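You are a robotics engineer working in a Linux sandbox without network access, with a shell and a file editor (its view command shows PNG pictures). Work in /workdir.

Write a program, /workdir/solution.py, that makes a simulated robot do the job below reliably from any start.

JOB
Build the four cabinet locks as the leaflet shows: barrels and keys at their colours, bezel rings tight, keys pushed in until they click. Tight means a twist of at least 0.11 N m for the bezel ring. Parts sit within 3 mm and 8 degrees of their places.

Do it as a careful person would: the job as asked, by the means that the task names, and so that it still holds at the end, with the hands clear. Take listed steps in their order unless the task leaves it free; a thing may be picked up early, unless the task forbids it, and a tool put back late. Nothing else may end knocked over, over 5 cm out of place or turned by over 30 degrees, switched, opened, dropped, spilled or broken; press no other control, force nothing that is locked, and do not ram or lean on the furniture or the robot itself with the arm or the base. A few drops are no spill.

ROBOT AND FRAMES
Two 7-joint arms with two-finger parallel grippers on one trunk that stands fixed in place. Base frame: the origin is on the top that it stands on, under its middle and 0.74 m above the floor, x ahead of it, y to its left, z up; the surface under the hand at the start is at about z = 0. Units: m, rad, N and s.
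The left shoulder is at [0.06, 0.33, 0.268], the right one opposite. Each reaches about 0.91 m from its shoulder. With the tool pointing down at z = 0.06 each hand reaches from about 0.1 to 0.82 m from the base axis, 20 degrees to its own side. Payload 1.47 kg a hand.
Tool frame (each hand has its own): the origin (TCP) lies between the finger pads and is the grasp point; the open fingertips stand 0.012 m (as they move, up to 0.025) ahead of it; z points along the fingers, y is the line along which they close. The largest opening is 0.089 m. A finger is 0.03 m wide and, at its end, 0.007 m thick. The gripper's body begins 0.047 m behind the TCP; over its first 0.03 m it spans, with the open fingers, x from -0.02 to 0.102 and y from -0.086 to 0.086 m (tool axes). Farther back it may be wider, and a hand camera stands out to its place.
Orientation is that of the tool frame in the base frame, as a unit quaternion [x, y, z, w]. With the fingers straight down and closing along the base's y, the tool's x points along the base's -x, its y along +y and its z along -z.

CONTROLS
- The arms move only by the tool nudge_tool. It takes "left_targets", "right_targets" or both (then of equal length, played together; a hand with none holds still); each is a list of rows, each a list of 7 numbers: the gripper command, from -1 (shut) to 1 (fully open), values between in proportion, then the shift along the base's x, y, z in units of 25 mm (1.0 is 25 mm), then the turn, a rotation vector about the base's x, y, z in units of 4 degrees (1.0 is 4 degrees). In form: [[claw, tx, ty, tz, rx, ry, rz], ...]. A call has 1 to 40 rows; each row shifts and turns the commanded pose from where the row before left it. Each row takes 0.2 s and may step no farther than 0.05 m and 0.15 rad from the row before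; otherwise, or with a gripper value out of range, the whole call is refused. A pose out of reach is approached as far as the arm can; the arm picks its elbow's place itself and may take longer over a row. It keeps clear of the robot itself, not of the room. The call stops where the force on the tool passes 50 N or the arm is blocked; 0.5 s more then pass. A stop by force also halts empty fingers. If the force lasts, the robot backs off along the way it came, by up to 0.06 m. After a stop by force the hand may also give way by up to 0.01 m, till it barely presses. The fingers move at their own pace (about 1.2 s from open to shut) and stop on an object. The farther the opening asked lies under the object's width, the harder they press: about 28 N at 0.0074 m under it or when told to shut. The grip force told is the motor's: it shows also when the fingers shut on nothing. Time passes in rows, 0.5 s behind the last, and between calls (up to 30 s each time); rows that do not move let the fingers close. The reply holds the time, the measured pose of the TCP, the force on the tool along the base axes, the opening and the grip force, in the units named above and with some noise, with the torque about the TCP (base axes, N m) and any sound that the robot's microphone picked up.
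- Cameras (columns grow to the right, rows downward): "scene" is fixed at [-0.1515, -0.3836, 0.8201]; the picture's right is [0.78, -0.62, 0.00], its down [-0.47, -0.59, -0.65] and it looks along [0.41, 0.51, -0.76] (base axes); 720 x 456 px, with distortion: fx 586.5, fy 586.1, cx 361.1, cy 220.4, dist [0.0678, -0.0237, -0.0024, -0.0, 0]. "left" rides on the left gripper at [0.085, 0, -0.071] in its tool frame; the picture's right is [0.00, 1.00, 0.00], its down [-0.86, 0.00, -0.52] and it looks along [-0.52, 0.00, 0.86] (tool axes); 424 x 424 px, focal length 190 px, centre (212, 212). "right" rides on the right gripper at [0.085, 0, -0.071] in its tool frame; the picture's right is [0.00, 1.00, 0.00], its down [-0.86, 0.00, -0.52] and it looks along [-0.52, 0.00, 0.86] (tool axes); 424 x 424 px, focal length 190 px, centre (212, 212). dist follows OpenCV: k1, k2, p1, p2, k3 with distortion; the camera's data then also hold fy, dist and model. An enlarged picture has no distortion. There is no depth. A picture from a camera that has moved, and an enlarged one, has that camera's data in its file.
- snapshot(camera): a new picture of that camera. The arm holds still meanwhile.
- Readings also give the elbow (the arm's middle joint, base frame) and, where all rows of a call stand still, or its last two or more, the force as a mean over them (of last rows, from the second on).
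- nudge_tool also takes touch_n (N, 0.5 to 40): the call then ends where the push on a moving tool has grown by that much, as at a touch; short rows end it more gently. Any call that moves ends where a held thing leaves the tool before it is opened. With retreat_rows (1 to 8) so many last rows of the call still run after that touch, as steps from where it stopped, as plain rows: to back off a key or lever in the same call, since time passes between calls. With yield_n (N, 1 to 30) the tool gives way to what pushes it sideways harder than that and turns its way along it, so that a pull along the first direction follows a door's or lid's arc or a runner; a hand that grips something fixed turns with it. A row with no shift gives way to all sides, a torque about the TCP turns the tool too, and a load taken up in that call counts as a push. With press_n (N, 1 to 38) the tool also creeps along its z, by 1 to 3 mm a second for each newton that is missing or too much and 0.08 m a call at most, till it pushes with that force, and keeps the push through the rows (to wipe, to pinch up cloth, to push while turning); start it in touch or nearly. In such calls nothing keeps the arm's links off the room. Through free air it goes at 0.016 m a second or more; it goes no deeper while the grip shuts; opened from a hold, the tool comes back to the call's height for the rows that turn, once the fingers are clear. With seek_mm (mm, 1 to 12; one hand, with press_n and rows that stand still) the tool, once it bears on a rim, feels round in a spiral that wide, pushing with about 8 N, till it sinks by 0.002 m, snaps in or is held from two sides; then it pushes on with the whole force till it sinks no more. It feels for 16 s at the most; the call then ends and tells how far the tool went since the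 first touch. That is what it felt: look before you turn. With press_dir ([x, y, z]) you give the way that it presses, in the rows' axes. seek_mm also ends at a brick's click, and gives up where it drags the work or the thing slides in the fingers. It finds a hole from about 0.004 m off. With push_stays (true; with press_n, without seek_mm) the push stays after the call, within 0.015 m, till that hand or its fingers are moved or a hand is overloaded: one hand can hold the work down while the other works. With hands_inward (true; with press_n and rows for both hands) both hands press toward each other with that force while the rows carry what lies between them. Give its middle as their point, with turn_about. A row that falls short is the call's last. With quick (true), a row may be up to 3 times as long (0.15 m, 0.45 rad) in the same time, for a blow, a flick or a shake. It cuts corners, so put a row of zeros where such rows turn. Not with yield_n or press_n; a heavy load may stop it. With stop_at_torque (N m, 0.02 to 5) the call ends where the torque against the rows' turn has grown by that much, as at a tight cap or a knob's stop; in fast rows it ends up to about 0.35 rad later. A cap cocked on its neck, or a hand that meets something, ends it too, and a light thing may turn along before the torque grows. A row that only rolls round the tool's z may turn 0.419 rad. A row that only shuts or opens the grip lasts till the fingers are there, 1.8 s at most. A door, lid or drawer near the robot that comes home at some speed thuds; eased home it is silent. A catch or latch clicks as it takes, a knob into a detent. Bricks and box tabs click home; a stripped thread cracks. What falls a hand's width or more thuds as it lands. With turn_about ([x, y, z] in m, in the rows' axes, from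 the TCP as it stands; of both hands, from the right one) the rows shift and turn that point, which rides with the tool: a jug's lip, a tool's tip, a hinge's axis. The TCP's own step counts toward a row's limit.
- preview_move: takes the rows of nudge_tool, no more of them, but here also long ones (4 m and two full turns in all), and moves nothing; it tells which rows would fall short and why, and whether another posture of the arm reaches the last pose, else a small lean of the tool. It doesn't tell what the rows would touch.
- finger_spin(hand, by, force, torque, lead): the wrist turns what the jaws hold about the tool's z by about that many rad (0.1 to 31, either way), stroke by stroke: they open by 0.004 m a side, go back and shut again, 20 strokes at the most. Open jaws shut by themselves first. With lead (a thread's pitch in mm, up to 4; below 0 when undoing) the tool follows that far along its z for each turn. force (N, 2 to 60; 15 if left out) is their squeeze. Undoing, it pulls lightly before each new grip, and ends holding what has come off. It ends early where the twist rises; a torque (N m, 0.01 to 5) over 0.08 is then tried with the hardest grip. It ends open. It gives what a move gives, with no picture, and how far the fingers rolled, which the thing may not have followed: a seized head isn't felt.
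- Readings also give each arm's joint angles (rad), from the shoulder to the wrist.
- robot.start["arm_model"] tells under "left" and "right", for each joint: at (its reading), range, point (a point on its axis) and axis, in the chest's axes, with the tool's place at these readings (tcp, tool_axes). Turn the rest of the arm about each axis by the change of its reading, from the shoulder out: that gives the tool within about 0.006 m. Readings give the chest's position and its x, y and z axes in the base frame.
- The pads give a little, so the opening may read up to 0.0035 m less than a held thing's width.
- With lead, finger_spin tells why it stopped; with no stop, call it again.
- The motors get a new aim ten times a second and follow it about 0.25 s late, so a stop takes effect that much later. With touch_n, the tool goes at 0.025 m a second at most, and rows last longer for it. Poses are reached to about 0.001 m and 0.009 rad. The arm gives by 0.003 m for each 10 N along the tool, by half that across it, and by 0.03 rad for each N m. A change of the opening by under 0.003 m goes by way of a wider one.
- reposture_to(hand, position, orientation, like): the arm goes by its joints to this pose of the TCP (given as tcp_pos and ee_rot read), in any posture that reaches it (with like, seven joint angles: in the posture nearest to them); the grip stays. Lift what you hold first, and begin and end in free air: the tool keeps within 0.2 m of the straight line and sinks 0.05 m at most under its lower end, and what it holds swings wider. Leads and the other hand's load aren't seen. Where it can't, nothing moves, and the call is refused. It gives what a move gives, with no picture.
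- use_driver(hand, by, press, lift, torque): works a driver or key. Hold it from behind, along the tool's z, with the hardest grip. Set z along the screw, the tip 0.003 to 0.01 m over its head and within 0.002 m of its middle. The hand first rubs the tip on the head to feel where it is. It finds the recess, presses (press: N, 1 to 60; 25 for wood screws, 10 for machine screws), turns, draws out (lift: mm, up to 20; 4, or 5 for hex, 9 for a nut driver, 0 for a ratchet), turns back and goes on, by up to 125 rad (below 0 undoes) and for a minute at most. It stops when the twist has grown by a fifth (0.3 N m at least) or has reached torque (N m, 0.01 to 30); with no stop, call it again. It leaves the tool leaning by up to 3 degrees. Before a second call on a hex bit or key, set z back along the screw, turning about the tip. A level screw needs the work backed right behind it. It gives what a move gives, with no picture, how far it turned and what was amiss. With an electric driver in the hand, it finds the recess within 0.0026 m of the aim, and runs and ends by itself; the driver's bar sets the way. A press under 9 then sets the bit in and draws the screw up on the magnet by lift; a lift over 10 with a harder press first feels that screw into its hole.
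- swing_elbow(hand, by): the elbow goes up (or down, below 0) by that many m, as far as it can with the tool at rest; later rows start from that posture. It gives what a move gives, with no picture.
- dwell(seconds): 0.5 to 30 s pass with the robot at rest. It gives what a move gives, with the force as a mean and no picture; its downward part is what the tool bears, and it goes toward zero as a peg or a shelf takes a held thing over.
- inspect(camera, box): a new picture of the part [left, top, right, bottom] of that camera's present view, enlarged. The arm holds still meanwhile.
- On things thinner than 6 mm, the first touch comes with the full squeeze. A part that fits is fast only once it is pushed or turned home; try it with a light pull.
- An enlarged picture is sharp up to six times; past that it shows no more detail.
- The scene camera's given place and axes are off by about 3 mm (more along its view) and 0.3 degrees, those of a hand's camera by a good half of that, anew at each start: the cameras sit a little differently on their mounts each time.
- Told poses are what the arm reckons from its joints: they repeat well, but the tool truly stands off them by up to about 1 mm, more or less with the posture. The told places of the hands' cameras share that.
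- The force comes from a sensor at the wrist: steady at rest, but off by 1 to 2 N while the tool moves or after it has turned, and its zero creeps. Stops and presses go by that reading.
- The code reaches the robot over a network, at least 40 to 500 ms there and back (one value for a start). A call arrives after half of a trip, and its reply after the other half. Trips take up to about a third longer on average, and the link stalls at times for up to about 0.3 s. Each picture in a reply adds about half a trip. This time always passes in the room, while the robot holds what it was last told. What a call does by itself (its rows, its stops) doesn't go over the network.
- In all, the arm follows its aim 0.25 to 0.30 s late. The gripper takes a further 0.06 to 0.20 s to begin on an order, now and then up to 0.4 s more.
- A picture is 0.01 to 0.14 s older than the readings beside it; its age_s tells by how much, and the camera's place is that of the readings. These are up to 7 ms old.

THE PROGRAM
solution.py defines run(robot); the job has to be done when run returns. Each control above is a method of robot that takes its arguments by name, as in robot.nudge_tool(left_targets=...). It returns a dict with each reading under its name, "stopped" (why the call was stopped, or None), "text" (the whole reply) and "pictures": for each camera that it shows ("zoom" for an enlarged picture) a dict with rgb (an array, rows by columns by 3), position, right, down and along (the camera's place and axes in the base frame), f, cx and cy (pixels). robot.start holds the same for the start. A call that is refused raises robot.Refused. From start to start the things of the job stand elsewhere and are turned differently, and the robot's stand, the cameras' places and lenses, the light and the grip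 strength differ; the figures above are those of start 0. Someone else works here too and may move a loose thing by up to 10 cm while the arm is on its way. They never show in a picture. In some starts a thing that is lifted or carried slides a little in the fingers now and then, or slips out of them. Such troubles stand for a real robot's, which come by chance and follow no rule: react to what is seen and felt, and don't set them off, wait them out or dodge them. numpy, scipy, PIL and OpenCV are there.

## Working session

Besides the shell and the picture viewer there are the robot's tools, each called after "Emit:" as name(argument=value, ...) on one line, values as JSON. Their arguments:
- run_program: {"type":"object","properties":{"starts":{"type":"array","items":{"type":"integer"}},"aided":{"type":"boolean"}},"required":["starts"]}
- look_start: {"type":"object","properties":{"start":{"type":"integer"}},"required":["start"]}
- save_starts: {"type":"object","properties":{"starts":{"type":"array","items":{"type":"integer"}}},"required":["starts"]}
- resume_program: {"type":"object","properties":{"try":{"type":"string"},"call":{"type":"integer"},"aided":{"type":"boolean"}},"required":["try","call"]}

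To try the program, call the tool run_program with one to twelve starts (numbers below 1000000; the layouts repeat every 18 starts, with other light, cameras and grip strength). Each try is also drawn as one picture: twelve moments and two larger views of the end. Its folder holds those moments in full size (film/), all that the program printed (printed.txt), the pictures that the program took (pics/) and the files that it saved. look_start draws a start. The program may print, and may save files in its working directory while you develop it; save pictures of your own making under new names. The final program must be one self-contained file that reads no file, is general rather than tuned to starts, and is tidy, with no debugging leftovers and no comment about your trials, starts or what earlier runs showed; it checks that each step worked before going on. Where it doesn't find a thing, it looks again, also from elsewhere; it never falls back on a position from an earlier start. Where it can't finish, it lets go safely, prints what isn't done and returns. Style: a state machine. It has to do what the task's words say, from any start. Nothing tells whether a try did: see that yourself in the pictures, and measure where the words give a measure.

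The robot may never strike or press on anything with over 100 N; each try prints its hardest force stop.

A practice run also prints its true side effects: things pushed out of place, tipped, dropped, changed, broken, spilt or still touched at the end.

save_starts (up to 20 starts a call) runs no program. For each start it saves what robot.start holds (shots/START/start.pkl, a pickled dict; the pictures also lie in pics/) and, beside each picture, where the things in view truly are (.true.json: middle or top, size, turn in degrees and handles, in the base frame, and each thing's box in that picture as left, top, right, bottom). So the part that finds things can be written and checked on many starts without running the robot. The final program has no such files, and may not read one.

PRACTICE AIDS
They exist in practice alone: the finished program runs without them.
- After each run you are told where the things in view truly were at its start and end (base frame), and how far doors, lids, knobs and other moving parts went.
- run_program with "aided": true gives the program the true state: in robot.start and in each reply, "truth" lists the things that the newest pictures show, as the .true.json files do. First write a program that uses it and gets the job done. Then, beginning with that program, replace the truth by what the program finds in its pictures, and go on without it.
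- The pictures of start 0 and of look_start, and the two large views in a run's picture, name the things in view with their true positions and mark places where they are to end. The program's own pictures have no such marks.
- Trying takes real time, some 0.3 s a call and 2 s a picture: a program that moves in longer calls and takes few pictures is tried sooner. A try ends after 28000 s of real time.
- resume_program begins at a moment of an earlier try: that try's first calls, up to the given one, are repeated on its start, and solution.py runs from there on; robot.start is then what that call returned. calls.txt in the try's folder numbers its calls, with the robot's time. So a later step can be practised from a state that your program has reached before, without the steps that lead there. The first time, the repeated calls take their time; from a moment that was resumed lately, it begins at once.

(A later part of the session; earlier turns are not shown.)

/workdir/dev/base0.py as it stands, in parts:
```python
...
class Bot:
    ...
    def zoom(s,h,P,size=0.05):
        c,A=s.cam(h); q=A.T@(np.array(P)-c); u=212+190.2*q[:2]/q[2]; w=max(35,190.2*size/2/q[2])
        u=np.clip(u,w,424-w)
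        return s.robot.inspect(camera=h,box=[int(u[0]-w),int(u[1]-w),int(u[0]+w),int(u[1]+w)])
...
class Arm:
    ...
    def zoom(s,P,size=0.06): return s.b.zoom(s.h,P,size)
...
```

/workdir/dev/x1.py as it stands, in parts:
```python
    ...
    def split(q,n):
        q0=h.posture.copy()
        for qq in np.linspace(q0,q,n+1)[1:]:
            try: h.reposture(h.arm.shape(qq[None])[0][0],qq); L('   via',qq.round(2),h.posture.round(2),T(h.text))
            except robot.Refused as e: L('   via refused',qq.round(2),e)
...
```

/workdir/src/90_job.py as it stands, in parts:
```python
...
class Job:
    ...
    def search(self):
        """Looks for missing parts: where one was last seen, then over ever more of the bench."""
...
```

```bash
cd /workdir && cat src/90*
```

```text
# ---------------------------------------------------------------------------- the job

THREAD_PITCH, TIGHT_TORQUE = 1 * MM, 0.17
SLOT_LEAD = 3  # Tightening a ring turns its lock back by about this many degrees, the play in the nest.
TRIES_PER_STEP = 8

# A step of the leaflet.  Heights of the part's origin: where it is set down and where it ends.
# entry: how far above its seat it meets the lock; slack: how far above it it may be let go;
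# force: the push (N) with which it is set in; built: its kind once it is in.
Step = collections.namedtuple("Step", "kind seat end entry slack force built")
STEPS = (Step(HOUSINGS, 0.0275, 0.0275, 0.012, 0.005, 7, SEATED_HOUSINGS),
         Step(BARRELS, 0.032, 0.032, 0.0303, 0.019, 4, SEATED_BARRELS),
         Step(RINGS, 0.0485, 0.0445, 0.007, 0.002, 4, RINGS),
         Step(KEYS, 0.064, 0.064, 0.027, 0.016, 13, SEATED_KEYS))


class Lock:
    """One nest of the fixture and what has been built in it."""

    def __init__(self, colour, base):
        self.colour, self.base = colour, base
        self.stack = [Part(NESTS, None, base @ shift(NEST.origin * MM * Z))]
        self.failures, self.trouble = 0, None

    done = property(lambda self: len(self.stack) - 1)
    step = property(lambda self: STEPS[self.done])
    open = property(lambda self: self.done < len(STEPS) and self.failures < TRIES_PER_STEP)

    def fail(self, trouble, weight=1.0):
        self.failures, self.trouble = self.failures + weight, trouble

    def needs(self):
        """The sorts of the parts that it still lacks, in their order."""
        return [(step.kind, None if step.kind.paint is None else self.colour) for step in STEPS[self.done:]]

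    def place(self, height):
        """The pose of its next part at that height."""
        return self.base @ shift(height * Z) @ turn(Z, SLOT_LEAD * (self.step.kind is BARRELS))

    def hindered_by(self, part):
        """Whether a loose part stands where the fingers go when they set in the next one."""
        points = carry(inv(self.base), np.concatenate(part.pieces()))
        top = self.stack[-1].pose[2, 3] + self.stack[-1].kind.top
        return ((norm(points[:, :2], axis=1) < 0.033) & (points[:, 2] > top + 3 * MM)).any()


class State(enum.Enum):
    SURVEY = enum.auto()
    CHOOSE = enum.auto()
    SEARCH = enum.auto()
    PICK = enum.auto()
    SET_ASIDE = enum.auto()
    CARRY = enum.auto()
    INSERT = enum.auto()
    TURN_BARREL = enum.auto()
    TIGHTEN = enum.auto()
    CHECK = enum.auto()
    RECOVER = enum.auto()
    FINISH = enum.auto()
    DONE = enum.auto()


class Job:
    """The state machine.  Each state is the method of its name, which returns the next state."""

    def __init__(self, robot):
        self.robot = robot
        self.hands = [Hand(robot, name) for name in HANDS]
        self.scout = Scout(self.hands)
        self.room = self.scout.room
        self.locks, self.tried = [], []
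        self.hand, self.lock, self.part, self.last_seen = self.hands[0], None, None, HUB
        self.mishaps = 0

    def run(self):
        state = State.SURVEY
        while state is not State.DONE:
            try:
                state = getattr(self, state.name.lower())()
            except (Mishap, self.robot.Refused) as trouble:
                state = self.after(trouble)

    def after(self, trouble):
        self.mishaps += 1
        if self.lock:
            self.lock.fail(str(trouble))
        return State.RECOVER if self.mishaps < (60 if self.locks else 3) else State.FINISH

    # States

    def survey(self):
        """Maps the bench, calibrates the cameras and finds the parts."""
        scout = self.scout
        views = scout.overviews(TILES)
        if not scout.map_bench(views):
            views += scout.overviews(WIDER_TILES)
            if not scout.map_bench(views):
                raise Mishap("the fixture was not found")
        scout.calibrate(views)
        self.locks = [Lock(colour, scout.fixture @ shift(y * MM * Y)) for colour, y in zip(scout.colours, NEST_ROW)]
        scout.find_cups(views)
        scout.hunt(views, self.wanted())
        return State.CHOOSE

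    def choose(self):
        """Takes the next step in the leaflet's order and the part for it, or a part that is in its way."""
        locks = [lock for lock in self.locks if lock.open]
        if not locks:
            return State.FINISH
        parts = self.scout.parts
        self.lock = lock = min(locks, key=lambda lock: (lock.done, any(map(lock.hindered_by, parts))))
        fitting = [part for part in parts if part.sort == lock.needs()[0]]
        if not fitting:
            return State.SEARCH
        self.part = min(list(filter(lock.hindered_by, parts)) or fitting,
                        key=lambda part: min(norm(at(part.pose) - at(other.base)) for other in self.locks))
        return State.PICK

    def search(self):
        """Looks for missing parts: where one was last seen, then over ever more of the bench."""
        scout = self.scout
        for spots in ([self.last_seen], TILES, WIDER_TILES):
            if not scout.missing(self.wanted()) or scout.hunt(scout.overviews(spots), self.wanted()):
                return State.CHOOSE
        if not any(part.sort == self.lock.needs()[0] for part in scout.parts):
            self.lock.fail(f"the {self.lock.step.kind.name} was not found", TRIES_PER_STEP / 2)
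        return State.CHOOSE

    def pick(self):
        """Comes over the part, sees that it is still there, grips it and lifts it."""
        part, room = self.part, self.room
        self.last_seen = at(part.pose)
        grasp, width = self.reach_grasp(part)
        hand = self.hand
        hand.set_opening(width + PLAY)
        seen = sight(hand, part, 0.004)[0]
        if seen.score < 0.55 * part.score:
            raise Mishap(f"the {part} is not where it was")
        grasp = seen.pose @ inv(part.pose) @ grasp
        hover, near, _ = approach(grasp)
        self.tried.append(grasp)
        hand.move(near)
        if hand.feel(grasp, 4, 4 * MM) > 3 * MM:
            raise Mishap(f"the fingers met something above the {part}")
        if hand.stopped:
            hand.move(shift(1.5 * MM * Z) @ hand.aim)
        hand.set_opening(0)
        hand.span, hand.held = width, inv(hand.pose) @ seen.pose
        hand.held[1, 3] = 0
        if not hand.holds():
            raise Mishap(f"the fingers missed the {part}")
        hand.load, hand.turn_score = part, 0.0
        self.scout.forget(part)
        hand.move(near, hover)
        self.tried.pop()
        return State.CARRY if part.sort == self.lock.needs()[0] else State.SET_ASIDE

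    def set_aside(self):
        """Stands the held part on a free spot, from where it can be taken with a plain grasp."""
        hand = self.hand
        measure_load(hand)
        chains, costs = self.ways_aside(hand.load, hand.held, hand.span, [0, 90])
        hover, near, goal = chains[self.reach([hand], chains, costs, hand.span + PLAY, "a free spot")]
        self.tried.append(goal)
        hand.move(near)
        if hand.feel(shift(-3 * MM * Z) @ goal, 3) > 0.014 and hand.load.kind is not KEYS:
            raise Mishap("the free spot was taken")
        self.tried.pop()
        self.release(hover)
        self.lock.fail("its part could not be brought into place", 0.5)
        self.scout.examine(self.last_seen, self.wanted())
        return State.SEARCH

    def carry(self):
        """Brings the held part over its lock, turned as it has to go in."""
        hand = self.hand
        turn_known = measure_load(hand)
        chains, costs = self.ways_in(hand.held, hand.span, turn_known)
        if self.room.reach(self.room.options([hand], chains, costs, tool_points(hand)), chains):
            return State.INSERT
        return State.SET_ASIDE

    def insert(self):
        """Lines the held part up with the lock as the camera sees both, and feels it in."""
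        hand, lock, step = self.hand, self.lock, self.lock.step
        measure_load(hand)
        seat, upright = self.sight_seat(), pointed(hand.aim @ hand.held, Z)
        twist = half_turn(heading(seat[:3, 0]) - heading(upright[:3, 0]))
        if step.kind is not RINGS and abs(twist) < 30:
            upright = upright @ turn(Z, twist)
        seat = moved_to(upright, at(seat))
        short = shortfall(self.room, (seat @ inv(hand.held))[None], hand.span)[0]
        for x, y, spin in PROBES[step.kind]:
            goal = seat @ shift([x * MM, y * MM, 0]) @ turn(Z, spin) @ inv(hand.held)
            above = shift((step.entry + 4 * MM) * Z) @ goal
            hand.move(above)
            hand.feel(shift((short or -3 * MM) * Z) @ goal, step.force)
            if not hand.holds():
                raise Mishap(f"the {hand.load} left the fingers")
            if hand.pose[2, 3] - goal[2, 3] < step.slack + MM:
                break
            hand.move(above)
        else:
            raise Mishap(f"the {hand.load} did not go in")
        self.release(approach(goal, step.entry + 0.02)[0])
        return State.TIGHTEN if step.kind is RINGS else State.CHECK

    def turn_barrel(self):
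        """Takes the seated barrel by its cap and turns its slot to where the leaflet has it."""
        barrel = Part(SEATED_BARRELS, self.lock.colour, self.lock.place(self.lock.step.seat))
        barrel, view, (hover, near, grasp) = self.come_over(barrel, 0.0145, 0.0144)
        hand = self.hand
        slot = fit_spin(view, SLOT, barrel.pose, 0.8)[1]
        twist = half_turn(heading(self.lock.place(0)[:3, 0]) - heading(slot[:3, 0]))
        hand.set_opening(0.018)
        hand.move(near @ turn(Z, twist / 2))
        hand.feel(shift(-3 * MM * Z) @ grasp @ turn(Z, twist / 2), 3, MM)
        hand.move(shift(1.2 * MM * Z) @ hand.aim)
        hand.set_opening(0)
        hand.glide(hand.aim @ turn(Z, -twist), stop_at_torque=0.08)
        self.release(hover @ turn(Z, -twist / 2))
        return State.CHECK

    def tighten(self):
        """Sees that the ring sits on its housing, and screws it down until it is tight."""
        ring = Part(RINGS, None, self.lock.place(self.lock.step.seat))
        _, _, (hover, near, grasp) = self.come_over(ring, -0.0035, 0.0286)
        hand = self.hand
        hand.move(near)
        if hand.feel(grasp, 4, 4 * MM) > 2 * MM:
            raise Mishap("the fingers met something above the bezel ring")
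        tight = any(hand.screw(4.9, THREAD_PITCH, torque=TIGHT_TORQUE) for _ in range(2))
        hand.move(moved_to(hand.aim, at(hover)))
        if not tight:
            raise Mishap("the bezel ring did not get tight")
        return State.CHECK

    def check(self):
        """Looks from two sides at whether the part sits as it should."""
        lock, step = self.lock, self.lock.step
        place, colour = lock.place(step.end), lock.needs()[0][1]
        views = [self.hand.photo(at(place), 0.08)]
        views += filter(None, [self.scout.close_look(at(place), views)])
        seen = Finder(views, None).locate(step.built, colour, place)
        error = inv(place) @ seen.pose
        if seen.score < 0.35 or abs(at(error)).max() > 2.7 * MM or tilt(error) > 7:
            raise Mishap(f"the {seen} does not sit in its place")
        if step.kind is BARRELS:
            slot = max((fit_spin(view, SLOT, seen.pose, 0.8) for view in views), key=lambda found: found[0])[1]
            if abs(half_turn(heading((inv(place) @ slot)[:3, 0]))) > 4:
                lock.fail("the barrel's slot is not straight")
                return State.TURN_BARREL if lock.open else State.CHOOSE
        lock.stack.append(Part(step.built, colour, place))
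        lock.failures = 0
        self.scout.fixed.append(lock.stack[-1])
        self.scout.refresh()
        return State.CHOOSE

    def recover(self):
        """Backs off after a mishap; goes on with the part if it is still held, else looks for it."""
        hand = self.hand
        if hand.load and not hand.holds():
            hand.load, self.last_seen = None, carry(hand.pose, TIP * Z) * [1, 1, 0] + 0.02 * Z
        if not hand.load and not hand.opening:
            hand.set_opening(hand.width + PLAY)
        for low in self.hands:
            if low.pose[2, 3] < 0.14:
                low.glide(moved_to(low.aim, at(low.aim) * [1, 1, 0] + 0.15 * Z), touch_n=15)
        if hand.load:
            going_on = self.lock.open and hand.load.sort == self.lock.needs()[0]
            return State.CARRY if going_on and (int(self.lock.failures) % 2 or hand.load.kind is KEYS) else State.SET_ASIDE
        if not self.locks:
            return State.SURVEY
        self.scout.forget(self.part)
        self.scout.examine(self.last_seen, self.wanted())
        return State.SEARCH if self.lock else State.CHOOSE

    def finish(self):
        """Takes the hands away and tells what is not done."""
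        for hand in self.hands:
            try:
                if hand.load:
                    hand.feel(moved_to(hand.aim, at(hand.aim) * [1, 1, 0]), 3, 4 * MM)
                    self.release(shift(0.1 * Z) @ hand.aim)
                self.room.park(hand)
            except (Mishap, self.robot.Refused) as trouble:
                print(f"The {hand.name} hand could not be taken away: {trouble}")
        if not self.locks:
            print("Not done: no lock is built, as the fixture could not be surveyed.")
        for lock in self.locks:
            if lock.needs():
                lacking = ", ".join(kind.name for kind, _ in lock.needs())
                print(f"Not done: the {lock.colour} lock lacks its {lacking} ({lock.trouble or 'not begun'}).")
        return State.DONE

    # What the states share

    def wanted(self):
        return [sort for lock in self.locks if lock.open for sort in lock.needs()]

    def shunned(self, tools):
        """A cost for tool poses like those at which something has gone wrong before."""
        return sum(4.0 * ((norm(at(tools) - at(tried), axis=1) < 0.02) & (angle(tools[:, :3, 0], tried[:3, 0]) < 40))
                   for tried in self.tried)

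    def reach(self, hands, chains, costs, opening, what, preferred=None):
        """Brings one of the hands to the start of one of the chains of poses; gives its number."""
        options = functools.partial(self.room.options, hands, chains, costs, tool_points(hands[0], opening))
        reached = preferred and self.room.reach((option for option in options() if preferred(*option)), chains)
        reached = reached or self.room.reach(options(), chains)
        if not reached:
            raise Mishap(f"no hand can reach {what}")
        self.hand = reached[0]
        return reached[1]

    def reach_grasp(self, part):
        """Brings a hand over a grasp, if possible one from which the part can be stood up.

        Gives the grasp's pose and width.
        """
        room, opening = self.room, GRIPS[part.kind][0].width * MM + PLAY
        self.scout.refresh(part)
        tools, widths, costs = grasps(room, part, [0])
        costs = np.where(costs + self.shunned(tools) < 6, costs, np.inf)
        if not any(room.options(self.hands, approach(tools), costs, tool_points(self.hand, opening))):
            tools, widths, costs = grasps(room, part, range(-150, 151, 15))
        self.scout.refresh()
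        helds, verdicts = inv(tools) @ part.pose, {}

        def stands(hand, index, _):
            held, span = helds[index], widths[index]
            grasp = (hand, span, round(pitch_of(held)), *at(held).round(3))
            if grasp not in verdicts:
                ways = [self.ways_in(held, span, part.kind is KEYS)] if part.sort == self.lock.needs()[0] else []
                ways += [self.ways_aside(part, held, span, [0])] if part.kind is not KEYS or not ways else []
                verdicts[grasp] = any(any(room.options([hand], *way, tool_points(hand, span))) for way in ways)
            return verdicts[grasp]

        index = self.reach(self.hands, approach(tools), costs + self.shunned(tools), opening, f"the {part}", stands)
        return tools[index], widths[index]

    def ways_in(self, held, span, turn_known):
        """Chains of tool poses that set a part held like that into the lock, and their costs."""
        step = self.lock.step
        tools = np.array([self.lock.place(step.seat) @ turn(Z, spin) @ inv(held) for spin in AROUND])
        astray = {HOUSINGS: np.inf, BARRELS: 8, RINGS: 0, KEYS: np.inf}[step.kind]
        costs = np.where(turn_known & (np.array(AROUND) % 180 == 0), 0, astray)
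        return approach(tools, step.entry + 0.006), costs + release_costs(self.room, tools, span, step.slack)

    def ways_aside(self, part, held, span, tilts):
        """Chains of tool poses that set a part down with one of these tilts, and their costs."""
        if part.kind is KEYS:
            places = [thing.pose @ turn(Z, spin) for thing in self.scout.fixed for spin in (0, 180)
                      if thing.kind is HOLDERS and not thing.among(self.scout.parts)]
        else:
            pitch = pitch_of(held)
            rests = [turn(Y, np.copysign(lean, pitch)) @ pointed(tool_turn(0, pitch) @ held, Z) for lean in tilts]
            places = [shift(spot + part.kind.depth(rest) * Z) @ turn(Z, spin) @ moved_to(rest, np.zeros(3))
                      for spot in free_spots(self.room, at(part.pose)) for rest in rests for spin in AROUND[::2]]
        places = np.reshape(places, (-1, 4, 4))
        tools = places @ inv(held)
        awkward = tilt(places) / 4 + 4 * places[:, 0, 2]
        return approach(tools), release_costs(self.room, tools, span, 2 * MM) + self.shunned(tools) + awkward

    def sight_seat(self):
        """The pose in which the next part has to be set down, as the hand's camera sees the lock."""
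        lock = self.lock
        below, view = sight(self.hand, lock.stack[-1], 0.004)
        if below.score < 0.3:
            raise Mishap(f"the {lock.colour} lock does not look as it was left")
        seat = lock.place(lock.step.seat)
        if lock.step.kind is KEYS:
            barrel = moved_to(seat, np.r_[at(below.pose)[:2], lock.stack[-2].pose[2, 3]])
            return levelled(fit_spin(view, SLOT, barrel, 0.8)[1]) @ shift(lock.step.seat * Z)
        return moved_to(seat, np.r_[at(below.pose)[:2], lock.step.seat])

    def come_over(self, part, height, width):
        """Brings a hand straight over a part of the lock, to grip it with the tips at that height on it.

        Gives the part as seen from there, the view, and the chain of tool poses.
        """
        def chain(point, yaw):
            return approach(shift(point + (height + TIP) * Z) @ tool_turn(yaw))

        chains = np.array([chain(at(part.pose), yaw) for yaw in AROUND])
        index = self.reach(self.hands, chains, np.zeros(len(chains)), width + PLAY, f"the {part}",
                           lambda hand, index, posture: abs(posture[6]) < 1.2)
        self.hand.set_opening(width + PLAY)
        seen, view = sight(self.hand, part, 0.003)
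        if seen.score < 0.45 or norm(at(seen.pose) - at(part.pose)) > 0.004:
            raise Mishap(f"the {part} does not sit in its place")
        return seen, view, chain(at(seen.pose), AROUND[index])

    def release(self, hover):
        """Lets go of the held part and backs off, first straight up."""
        hand = self.hand
        if hand.load:
            hand.load, self.last_seen = None, at(hand.pose @ hand.held)
        hand.set_opening(hand.width + PLAY)
        hand.move(shift(0.025 * Z) @ hand.aim, hover)


# Where a part is tried in turn if it does not go in: x and y in mm, and its turn in degrees.
CROSS = [(0, 0, 0), (1.3, 0, 0), (-1.3, 0, 0), (0, 1.3, 0), (0, -1.3, 0)]
PROBES = {HOUSINGS: CROSS[:1] + [(0, 0, spin) for spin in (6, -6, 12, -12)] + CROSS[1:],
          BARRELS: CROSS, RINGS: CROSS,
          KEYS: [(x, y, 0) for y in (0, 1.3, -1.3) for x in (0, 2.5, -2.5)]}


def run(robot):
    Job(robot).run()
```

```bash
cd /workdir; for f in dev/trace.py dev/dry.py dev/fake.py dev/sum.sh dev/tr.sh dev/ed.py dev/scramble.py; do echo "=== $f"; cat $f; done; ls runs | tail -30
```

```text
=== dev/trace.py


# ---- development tracing (not part of the final program)
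import pickle as _pk, time as _tm, traceback as _tb, resource as _rs
def run(robot):
    t0=_tm.time(); out=open('trace.txt','w'); meta=[]; tag=['']; clock=[0.0]
    def L(*a): print(f'{_tm.time()-t0:5.0f} {clock[0]:5.0f}',*a,file=out,flush=True)
    globals()['L']=L
    mm=lambda v:(np.asarray(v)*1000).round(1).tolist()
    P=lambda p:f'{mm(at(p))} tilt {tilt(p):.1f} yaw {heading(p[:3,0]):.1f}'
    last=globals()['LAST']={}; ncall=[0]; globals()['TAG']=tag
    class Proxy:
        Refused=robot.Refused; start=robot.start
        def __getattr__(s,n):
            def f(**k):
                ncall[0]+=1
                try: r=getattr(robot,n)(**k)
                except robot.Refused as e: L('  REFUSED',n,str(e)[:200]); raise
                last['r']=r; clock[0]=r.get('time_s',clock[0]); t=r.get('text','')
                if r.get('stopped') or 'heard' in t: L('  !',ncall[0],n,r.get('stopped'),t[t.find('heard'):][:60].split('\n')[0] if 'heard' in t else '')
                if n=='finger_spin': L('  spin',' | '.join(x for x in t.split('\n') if not x.startswith(('left_','right_','chest','time'))),r[k['hand']+'_joint angles'][6],r[k['hand']+'_tcp_pos'])
                return r
            return f
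    def wrap(owner,name,after):
        f=owner[name] if isinstance(owner,dict) else getattr(owner,name)
        def g(*a,**k):
            r=f(*a,**k); after(r,*a,**k); return r
        owner.__setitem__(name,g) if isinstance(owner,dict) else setattr(owner,name,g)
    def ph(v,h,point,field):
        meta.append(dict(n=ncall[0],tag=tag[0],hand=h.name,cam=v.camera,f=v.focal,c=v.centre,screens=v.screens,grey=h.grey,pose=h.pose,aim=h.aim,point=point,held=h.held,load=h.load and str(h.load),truth=last['r'].get('truth'),jpg=cv2.imencode('.png',v.rgb)[1] if tag[0]!='survey' or field<.1 else cv2.imencode('.jpg',v.rgb,[1,98])[1]))
        _pk.dump(meta.pop(),pics); pics.flush()
    pics=open('views.pkl','wb'); G=globals()
    wrap(Hand,'photo',ph)
    wrap(Hand,'feel',lambda r,h,t,f,*a:L(f'  feel #{ncall[0]} left {r*1000:.1f} off',mm(at(h.pose)-at(t))[:2],'F',h.force.round(1).tolist(),'w',mm(h.width)))
    wrap(Hand,'move',lambda r,h,*t:norm(at(h.pose)-at(h.aim))>.0012 and L('  landed off',mm(at(h.pose)-at(h.aim))))
    wrap(Hand,'set_opening',lambda r,h,o:o==0 and L('  shut',mm(h.width),'F',h.force.round(1).tolist()))
    wrap(Hand,'reposture',lambda r,h,p,q:abs(h.posture-q).max()>.4 and L('  posture off',q.round(2),h.posture.round(2)))
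    wrap(Scout,'note',lambda r,s,p:L(f'  note #{ncall[0]}',p,P(p.pose),f'{p.score:.2f}'))
    wrap(Scout,'examine',lambda r,s,p:L(f'  examined #{ncall[0]}',mm(p)))
    wrap(Scout,'calibrate',lambda r,s,e:L('  fixture',P(s.fixture),s.colours))
    wrap(G,'sight',lambda r,h,p,reach:L(f'  sight #{ncall[0]}',p,mm(at(r[0].pose)-at(p.pose)),f'{r[0].score:.2f}'))
    wrap(G,'fit_spin',lambda r,v,s,p,pl:L(f'  fit_spin {r[0]:.2f} yaw {half_turn(heading(r[1][:3,0])):.1f}'))
    wrap(Job,'reach_grasp',lambda r,j,p:L('  grasp',j.hand.name,P(r[0]),'held',P(inv(r[0])@p.pose),'q',j.hand.posture.round(2).tolist()))
    def mis(r,j,t):
        L('MISHAP',t)
        if j.mishaps>=G.get('MAXMIS',8): raise RuntimeError('too many mishaps')
    wrap(Job,'after',mis)
    wrap(Finder,'locate',lambda r,f,k,c,p:tag[0]=='check' and L(f'  check #{ncall[0]}',r,P(inv(p)@r.pose),f'{r.score:.2f}'))
    ml=G['measure_load']
    def ml2(h):
        b=h.held; r=ml(h); L(f'  load #{ncall[0]}',mm(at(h.held)-at(b)),f'swing {angle(b[:3,2],h.held[:3,2]):.1f}',r); return r
    G['measure_load']=ml2
    for st in State:
        n=st.name.lower()
        if n=='done': continue
        def mk(n,f):
            def g(j):
                tag[0]=n
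                if n!='choose': L(n.upper(),f'#{ncall[0]}',j.lock and j.lock.colour,j.part)
                return f(j)
            return g
        setattr(Job,n,mk(n,getattr(Job,n)))
    job=Job(Proxy())
    if 'EXPERIMENT' in G: G['EXPERIMENT'](job,L)
    try:
        job.run()
        tag[0]='end'; job.scout.close_look(at(job.scout.fixture),(),[job.hands[0]],180,0.3,0.3)
    except Exception:
        L(_tb.format_exc()); print('CRASH')
    L('END mishaps',job.mishaps,'cpu',round(_tm.process_time()),'MB',_rs.getrusage(0).ru_maxrss//1024,[l.done for l in job.locks])
=== dev/dry.py
exec(open('/workdir/dev/lib.py').read()); exec(open('/workdir/dev/fake.py').read())
def glide(self,t,*a,**k):
    q,ok=self.arm.solve(t[None],self.posture[None]); assert ok[0] or True
    self.pose=self.aim=t; self.posture=q[0]; self.stopped=None
Hand.glide=glide
def so(self,o): self.opening=o; self.width=o or self.width-PLAY
Hand.set_opening=so; Hand.screw=lambda *a,**k:True
def feel(self,t,*a): glide(self,t); return 0
Hand.feel=feel
sight=lambda h,p,r:(Part(*p.sort,p.pose,1),None)
def measure_load(h):
    s=angle(h.held[:3,2],at(h.mount)-at(h.held)); k=h.load.kind
    return k is KEYS or (k is HOUSINGS and 25<s<70) or (k is BARRELS and s<70)
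fit_spin=lambda v,s,p,pl:(1,p)
def check(self):
    l=self.lock; l.stack.append(Part(l.step.built,l.needs()[0][1],l.place(l.step.end))); self.scout.fixed.append(l.stack[-1]); self.scout.refresh(); return State.CHOOSE
Job.check=check
rel=Job.release
def release(self,h):
    self.dropped=self.hand.load and Part(*self.hand.load.sort,shift(.003*Z)@self.hand.pose@self.hand.held,1); rel(self,h)
Job.release=release
rg=Job.reach_grasp
def reach_grasp(self,p):
    t0=time.time(); g,w=rg(self,p); h=inv(g)@p.pose
    if tilt(h)<179 or abs(h[0,3])>.001 or time.time()-t0>2: print('   ',p,(at(p.pose)*1000).round(),f'tilt {tilt(p.pose):.0f}',self.hand.name,f'tooltilt {180-tilt(g):.0f} pitch {np.degrees(np.arctan2(-h[0,2],-h[2,2])):.0f}',(at(h)*1000).round(1),w,f'{time.time()-t0:.1f}s')
    return g,w
Job.reach_grasp=reach_grasp
af=Job.after
def after(self,t): print('    MISHAP',t); return af(self,t)
Job.after=after
WAY={}
for i in [int(a) for a in sys.argv[1:]]:
    H,S=fake(i); J=Job(H[0].robot); J.hands,J.scout,J.room,J.hand=H,S,S.room,H[0]
    for h in H: h.set_opening(.03)
    T=fake_bench(i,S); print(i); t0=time.time()
    n=[r for r in RUNS if r%18==i]; log=load10(n[0])[1] if n else []
    for t in T:
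        k,c=kind_of(t['name'])
        if not k: continue
        po=shift(np.array(t['centre'])+[0,0,.015*(k is KEYS)])@turn(Z,t['yaw']+90*(k is KEYS))
        if t['tilt']>5:
            V=[e['v'] for e in log if e['tag']==t['name'] and norm(e['point']-t['centre'])<.01]
            if V: po=Finder(V,S.room.floor).candidates([(k,c)],at(po),.02)[0].pose
            else:
                a=raised(circle(.014),0); d=-(a*height_at(S.room.floor,at(po)+a)[:,None]).sum(0); po=shift(at(po))@turn(Z,heading(d))@turn(Y,t['tilt'])
        S.note(Part(k,c,po,1))
    S.fixed+=[Part(CUPS,None,S.fixture@shift([x,-.205,.015])) for x in(-.051,.003,.057,.111)]; S.refresh()
    def survey():
        J.locks=[Lock(c,S.fixture@shift(y*MM*Y)) for c,y in zip(S.colours,NEST_ROW)]; return State.CHOOSE
    J.survey=survey
    def ex(p):
        if getattr(J,'dropped',None): print('    aside',J.dropped,(at(J.dropped.pose)*1000).round()); S.note(J.dropped); J.dropped=None
    S.examine=ex; S.hunt=lambda *a:False; S.overviews=lambda s:[]
    J.run(); print('  ',[l.done for l in J.locks],len(S.moves),'moves',f'{time.time()-t0:.0f}s')
=== dev/fake.py
# kinematic stand-in for the robot, to try the planner offline
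def fake(i,verbose=False):
    r=FakeRobot(i); H=[Hand(r,n) for n in HANDS]; S=Scout(H); S.moves=[]
    def rp(self,pose,posture):
        self.pose=self.aim=pose; self.posture=posture; S.moves.append((self.name,pose,posture))
        if verbose: print('   rep',self.name,at(pose),posture.round(2))
    Hand.reposture=rp; Hand.photo=lambda self,p,f:(self.name,self.pose,self.posture)
    return H,S
def fake_bench(i,S,ly=0):
    T=layout(i); N=['green key','red key','blue key','yellow key']; k=[t for t in T if t['name'] in N][0]
    x=k['centre'][0]+0.051-0.054*N.index(k['name']); y=k['centre'][1]+.2645
    g=globals(); old={n:g[n] for n in('find_fixture','mark_colours','find_boards','find_leaflet')}
    g['find_fixture']=lambda v:shift([x,y,0]); g['mark_colours']=lambda v,f:list(COLOURS)
    g['find_boards']=lambda v:[raised(oblong(.228,.128,0,(x+.029,y+s*.235)),.008) for s in(-1,1)]
    LF={2:(.466,.138,0),4:(.495,-.09,7.5),7:(.497,-.11,-3.5),8:(.47,.108,-2),9:(.4825,-.208,11),12:(.51,0,0),13:(.508,.031,0),14:(.517,-.058,-6),16:(.486,-.142,0),5:(.5,-.17,0),10:(.5,0,0)}.get(i,(x+.205,y,0))
    g['find_leaflet']=lambda v:shift([LF[0],LF[1],0])@turn(Z,LF[2]); S.map_bench([]); g.update(old)
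    return T
=== dev/sum.sh
#!/bin/bash
# short summary of traces of a run
for d in /workdir/runs/$1*; do echo "== $(basename $d) layout $(( ${d##*start} % 18 )) refused $(grep -c REFUSED $d/trace.txt) aside $(grep -c SET_ASIDE $d/trace.txt)"; grep -E "MISHAP|END|[a-z]Error|heard: [^s]" $d/trace.txt | grep -v "too many" | cut -c7-170 | sed 's/stopped in row [0-9]* ([a-z]* hand): //; s/; the commanded.*//' | uniq -f1 -c | cut -c6-130 | head -${2:-14}; grep -v CRASH $d/printed.txt; done
=== dev/tr.sh
#!/bin/bash
# tr.sh RUN from to : the trace between two sim times
cut -c7- /workdir/runs/$1*/trace.txt | awk -v a=$2 -v b=$3 '$1>=a && $1<=b' | sed 's/stopped in row [0-9]* ([a-z]* hand): //; s/; the commanded.*//; s/the force on the tool changed.*/TOUCH/; s/ it found no way.*//' | uniq -f1 -c | cut -c6-200 | sed 's/^ 1 //'
=== dev/ed.py
import glob
def edit(p,*pairs):
    p=glob.glob('/workdir/src/'+p+'*')[0] if p[0].isdigit() else '/workdir/'+p; s=open(p).read()
    for pr in pairs:
        if len(pr)==2:
            assert pr[0] in s,(p,pr[0]); s=s.replace(*pr)
        else:
            a=s.index(pr[0]); b=s.index(pr[1],a); s=s[:a]+pr[2]+s[b:]
    open(p,'w').write(s)
=== dev/scramble.py
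def true_sort(name):
    k=[k for k in (HOUSINGS,BARRELS,RINGS,KEYS) if k.name in name]
    return (k[0],name.split()[0] if k[0].paint is not None else None) if k else (None,None)
def scramble(job,L,counts,marginal=False,zones=(.55,.25,.2)):
    """practice only: lets parts fall from carrying height; needs an aided run"""
    scout,room=job.scout,job.room; G=globals(); TAG[0]='survey'
    rng=np.random.default_rng(int(abs(job.robot.start['pictures']['scene']['position'][1])*1e6)); T=[]
    views=[]
    for t in TILES:
        v=scout.overview(t)
        if v: views.append(v); T+=[t for t in LAST['r']['truth'] if t not in T]
    scout.overviews([]); scout.map_bench(views); scout.calibrate(views); scout.find_cups(views)
    job.locks=[Lock(c,scout.fixture@shift(y*MM*Y)) for c,y in zip(scout.colours,NEST_ROW)]; job.lock=job.locks[0]
    def part_of(t):
        k,c=true_sort(t['name']); up=k is KEYS and t['tilt']<20
        return Part(k,c,shift(np.array(t['centre'])+[0,0,.015*up])@turn(Z,t['yaw']+90*up)@turn(Y,t['tilt']),.7)
    for t in T:
        if true_sort(t['name'])[0]: scout.note(part_of(t))
    todo=[]
    for k,n in zip((HOUSINGS,BARRELS,RINGS,KEYS),counts):
        c=[p for p in scout.parts if p.kind is k and tilt(p.pose)<3]; rng.shuffle(c); todo+=c[:n]
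    ps=G['pad_spots']; fallen=[]
    for p in todo:
        try:
            if marginal and p.kind is not KEYS:
                side=rng.choice([.010,.013]); G['pad_spots']=lambda g:[s for s in ps(g) if abs(abs(s[1][0])-side)<1e-4]
            job.part=p; job.pick(); h=job.hand; L('holds',h.holds(),h.width)
            TAG[0]='held'; measure_load(h)
            f=at(scout.fixture); z=rng.choice(3,p=zones)
            spot=[np.r_[rng.uniform(.15,.45),rng.uniform(-.2,.25)+f[1],0],f+[rng.uniform(-.04,.04),rng.uniform(-.11,.11),.03],f+[rng.uniform(-.06,.12),rng.choice([-.19,.2]),.02]][z]
            pitch=rng.choice([0,-20,-45,-70]); ch=np.array([[shift(spot+.1*Z)@tool_turn(y,pitch)] for y in AROUND])
            job.reach([h],ch,rng.uniform(0,3,len(ch)),h.width,'spot'); measure_load(h)
        except Mishap as e: L('scramble:',e); h=job.hand
        G['pad_spots']=ps
        h.load=None; h.set_opening(.05); h.glide(shift(.04*Z)@h.aim); h.set_opening(.03); TAG[0]='after'
        if p in scout.parts: continue
        if scout.overview(at(h.pose)):
            for t in LAST['r']['truth']:
                if true_sort(t['name'])==p.sort and not part_of(t).among([q for q in scout.parts if q.sort==p.sort]):
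                    q=part_of(t); scout.parts.append(q); scout.refresh(); fallen.append(q); L('fell',t,'from',(at(h.pose)*1000).round())
    return fallen,rng
010_start48
010_start49
010_start50
010_start51
010_start52
010_start53
011_start55
011_start57
012_start55
012_start57
013_start72
013_start74
013_start76
013_start77
013_start79
013_start80
013_start81
013_start84
013_start87
014_start84
015_start55
015_start84
016_start73
016_start74
016_start75
016_start81
016_start82
016_start83
016_start86
016_start88
```

View /workdir/start0/pics/000_scene.png

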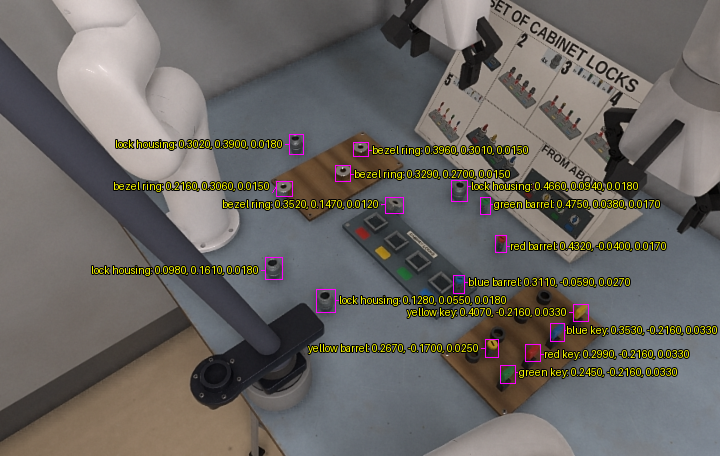

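```bash
cd /workdir && ls runs | head -20; ls runs/001*/ runs/001*/pics runs/002*/pics | head -60; ls /tmp/*.png | head -50
```

```text
002_start0
003_start0
004_start2
005_start13
006_start0
007_start0
008_start0
009_start18
009_start20
009_start22
009_start25
009_start27
009_start30
010_start38
010_start39
010_start40
010_start43
010_start44
010_start45
010_start48
runs/002_start0/pics:
000_left.json
000_left.png
000_right.json
000_right.png
000_scene.json
000_scene.png
/tmp/B.png
/tmp/H.png
/tmp/K.png
/tmp/R.png
/tmp/a.png
/tmp/m.png
/tmp/m38.png
/tmp/m40.png
/tmp/m43.png
/tmp/m45.pngls: cannot access 'runs/001*/': No such file or directory
ls: cannot access 'runs/001*/pics': No such file or directory
```

```bash
cd /workdir && ls runs/002_start0 runs/003_start0 runs/003_start0/pics pics | head -70; df -h /workdir | tail -1; du -sh runs
```

```text
pics:
a.png
b.png
m0.png
m1.png
m2.png
s20a.png
s20b.png
s22a.png
s22b.png

runs/002_start0:
film
film.png
pics
printed.txt
solution.py

runs/003_start0:
calls.txt
film
film.png
pics
printed.txt
solution.py

runs/003_start0/pics:
000_left.json
000_left.png
000_right.json
000_right.png
000_scene.json
000_scene.png
002_zoom.json
002_zoom.png
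003_zoom.json
003_zoom.png
004_zoom.json
004_zoom.png
005_zoom.json
005_zoom.png
006_zoom.json
006_zoom.png
007_zoom.json
007_zoom.png
008_zoom.json
008_zoom.png
009_zoom.json
009_zoom.png
010_zoom.json
010_zoom.png
011_zoom.json
011_zoom.png
012_zoom.json
012_zoom.png
013_zoom.json
013_zoom.png
015_zoom.json
015_zoom.png
/dev/vda        252G  4.0G   78G   5% /
2.3G	runs
```

```bash
cd /workdir && cat mont.py && python -c "
from mont import mont
import glob
from PIL import Image
fs=sorted(glob.glob('runs/003_start0/pics/*zoom.png'))[:12]
ims=[Image.open(f).convert('RGB') for f in fs]
print([i.size for i in ims])
W=Image.new('RGB',(1400,1050))
for k,i in enumerate(ims): W.paste(i.resize((350,350)),(k%4*350,k//4*350))
W.save('/tmp/a.png')
"
```

```text
import sys,cv2,numpy as np
def mont(files,out,cols=3,scale=1.0,label=True):
    ims=[cv2.imread(f) if isinstance(f,str) else f for f in files]
    h=max(i.shape[0] for i in ims); w=max(i.shape[1] for i in ims)
    rows=(len(ims)+cols-1)//cols
    M=np.zeros((rows*h,cols*w,3),np.uint8)
    for k,i in enumerate(ims):
        M[(k//cols)*h:(k//cols)*h+i.shape[0],(k%cols)*w:(k%cols)*w+i.shape[1]]=i
        if label and isinstance(files[k],str): cv2.putText(M,files[k].split('/')[-1][:-4],((k%cols)*w+3,(k//cols)*h+14),0,0.5,(0,255,255),1)
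    if scale!=1: M=cv2.resize(M,None,fx=scale,fy=scale,interpolation=cv2.INTER_AREA if scale<1 else cv2.INTER_CUBIC)
    cv2.imwrite(out,M)
if __name__=='__main__':
    mont(sys.argv[4:],sys.argv[1],int(sys.argv[2]),float(sys.argv[3]))
[(720, 456), (720, 456), (720, 456), (720, 456), (720, 456), (720, 456), (720, 456), (720, 456), (720, 456), (720, 456), (720, 456), (720, 456)]
```

View /tmp/a.png

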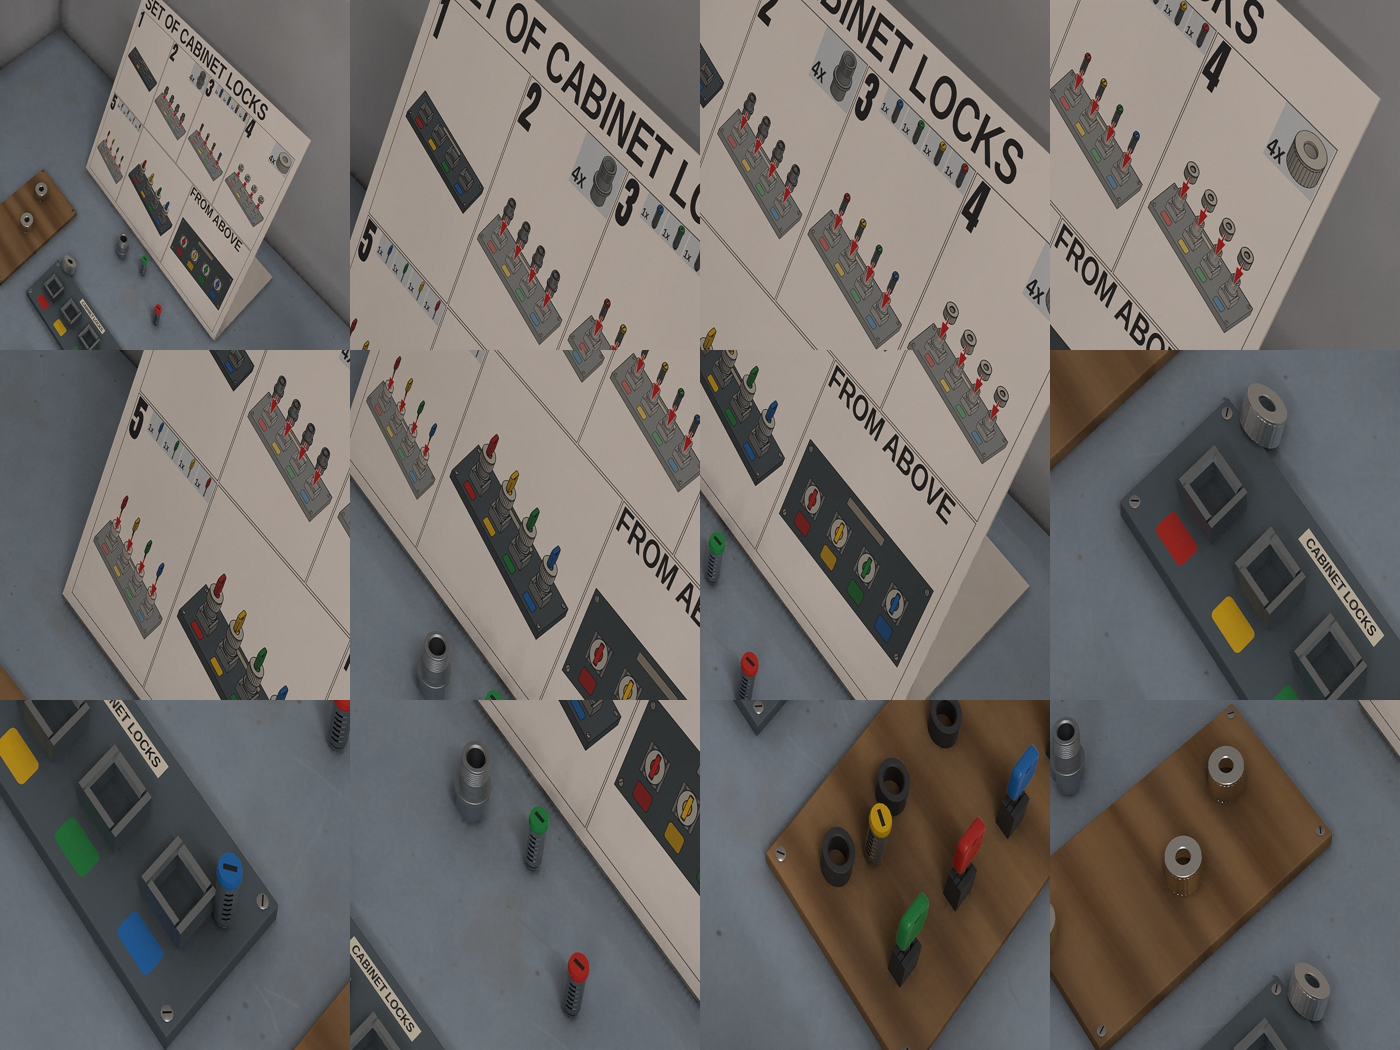

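```bash
cd /workdir && cat runs/01[23]*/trace.txt | grep " check #" | python -c "
import sys,re,numpy as np,collections
D=collections.defaultdict(list)
for l in sys.stdin:
    m=re.search(r'(housing|barrel|ring|key) \[(.*)\] tilt (\S+) yaw (\S+) (\S+)',l)
    D[m[1]].append([*map(float,m[2].split(',')),float(m[3]),float(m[4]),float(m[5])])
for k,v in D.items():
    v=np.array(v); print(k,len(v)); print(' min',v.min(0),'\n med',np.median(v,0),'\n max',v.max(0))
"; grep -h -A12 "INSERT.*key" runs/012_start55/trace.txt | head -32 | cut -c1-220; grep -h " spin" runs/012_start55/trace.txt | cut -c1-400 | head -3
```

```text
housing 41
 min [-0.9  -0.8  -0.3   0.   -6.8   0.68] 
 med [ 0.2   0.1   0.2   0.3  -3.4   0.83] 
 max [1.2  1.   0.8  1.   0.6  0.89]
barrel 61
 min [-0.8  -0.7  -0.6   0.1  -3.8   0.68] 
 med [-0.2   0.1   0.3   0.4  -0.4   0.75] 
 max [1.2  0.9  1.   1.7  4.8  0.85]
ring 29
 min [-1.1  -0.7  -0.    0.9  -1.9   0.73] 
 med [-0.4   0.1   0.5   1.5   0.    0.85] 
 max [1.   0.8  1.3  2.3  2.   0.89]
key 20
 min [-0.7  -1.   -0.5   0.3  -4.2   0.73] 
 med [0.05 0.25 0.4  1.55 0.2  0.79] 
 max [1.3  0.7  0.9  4.8  3.5  0.84]
 1305  1028 INSERT #473 red red key
 1306  1028   load #474 [-0.2, -0.1, 0.0] swing 0.2 True
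 1307  1028   sight #475 bezel ring [-0.9, 0.4, 0.0] 0.84
 1307  1028   fit_spin 0.83 yaw 0.3
 1314  1033   ! 477 nudge_tool None heard: snap
 1314  1033   feel #477 left 4.9 off [0.7, -1.2] F [-1.2, 2.1, 11.4] w 6.3
 1318  1037 CHECK #480 red red key
 1322  1040   check #483 red key [0.1, 0.5, 0.3] tilt 1.0 yaw 0.6 0.79
 1322  1040 PICK #483 yellow yellow key
 1326  1044   grasp right [405.7, -265.6, 66.0] tilt 180.0 yaw -0.2 held [-0.0, 0.0, 18.0] tilt 180.0 yaw -0.0 q [0.18, -0.26, 0.0, 2.6, -0.0, 0.8, 0.19]
 1327  1046   sight #487 yellow key [0.6, -1.0, 0.0] 0.51
 1330  1049   feel #489 left -0.5 off [0.7, -0.1] F [0.0, -0.1, 0.0] w 15.1
 1331  1051   shut 6.3 F [0.0, 0.0, 0.0]
--
 1336  1055 INSERT #494 yellow yellow key
 1336  1055   load #495 [0.7, 0.5, 0.2] swing 0.5 True
 1337  1055   sight #496 bezel ring [0.5, -0.4, 0.0] 0.81
 1337  1055   fit_spin 0.83 yaw -2.3
 1344  1060   ! 498 nudge_tool None heard: snap
 1344  1060   feel #498 left 2.4 off [1.0, 0.3] F [-1.1, -1.5, 4.9] w 6.3
 1348  1064 CHECK #501 yellow yellow key
 1352  1067   check #504 yellow key [1.3, 0.1, 0.6] tilt 1.9 yaw -1.7 0.75
 1352  1067 PICK #504 green green key
 1356  1073   grasp left [244.2, -265.6, 66.0] tilt 180.0 yaw 0.2 held [0.0, 0.0, 18.0] tilt 180.0 yaw -0.0 q [1.26, 0.61, 0.02, 1.46, -0.01, 1.07, 1.28]
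 1358  1074   sight #508 green key [-0.2, 0.3, 0.0] 0.64
 1360  1077   feel #510 left -0.3 off [0.3, 0.3] F [0.1, -0.1, 0.2] w 14.7
 1362  1079   shut 6.3 F [0.2, -2.1, -0.2]
--
 1367  1083 INSERT #515 green green key
 1368  1083   load #516 [0.1, -0.2, 0.1] swing 0.1 True
 1368  1083   sight #517 bezel ring [-0.8, 1.0, 0.0] 0.86
 1368  1083   fit_spin 0.83 yaw 0.5
  886   672   spin fingers rolled: 18.78 | strokes: 8 | stopped: the twist at the wrist rose to the torque asked for -1.44 [0.295, 0.082, 0.0644]
  997   769   spin fingers rolled: 18.5 | strokes: 7 -2.662 [0.2954, 0.0263, 0.0666]
 1022   791   spin fingers rolled: 0.175 | strokes: 2 | stopped: the twist at the wrist rose to the torque asked for 0.084 [0.295, 0.0262, 0.0665]
```

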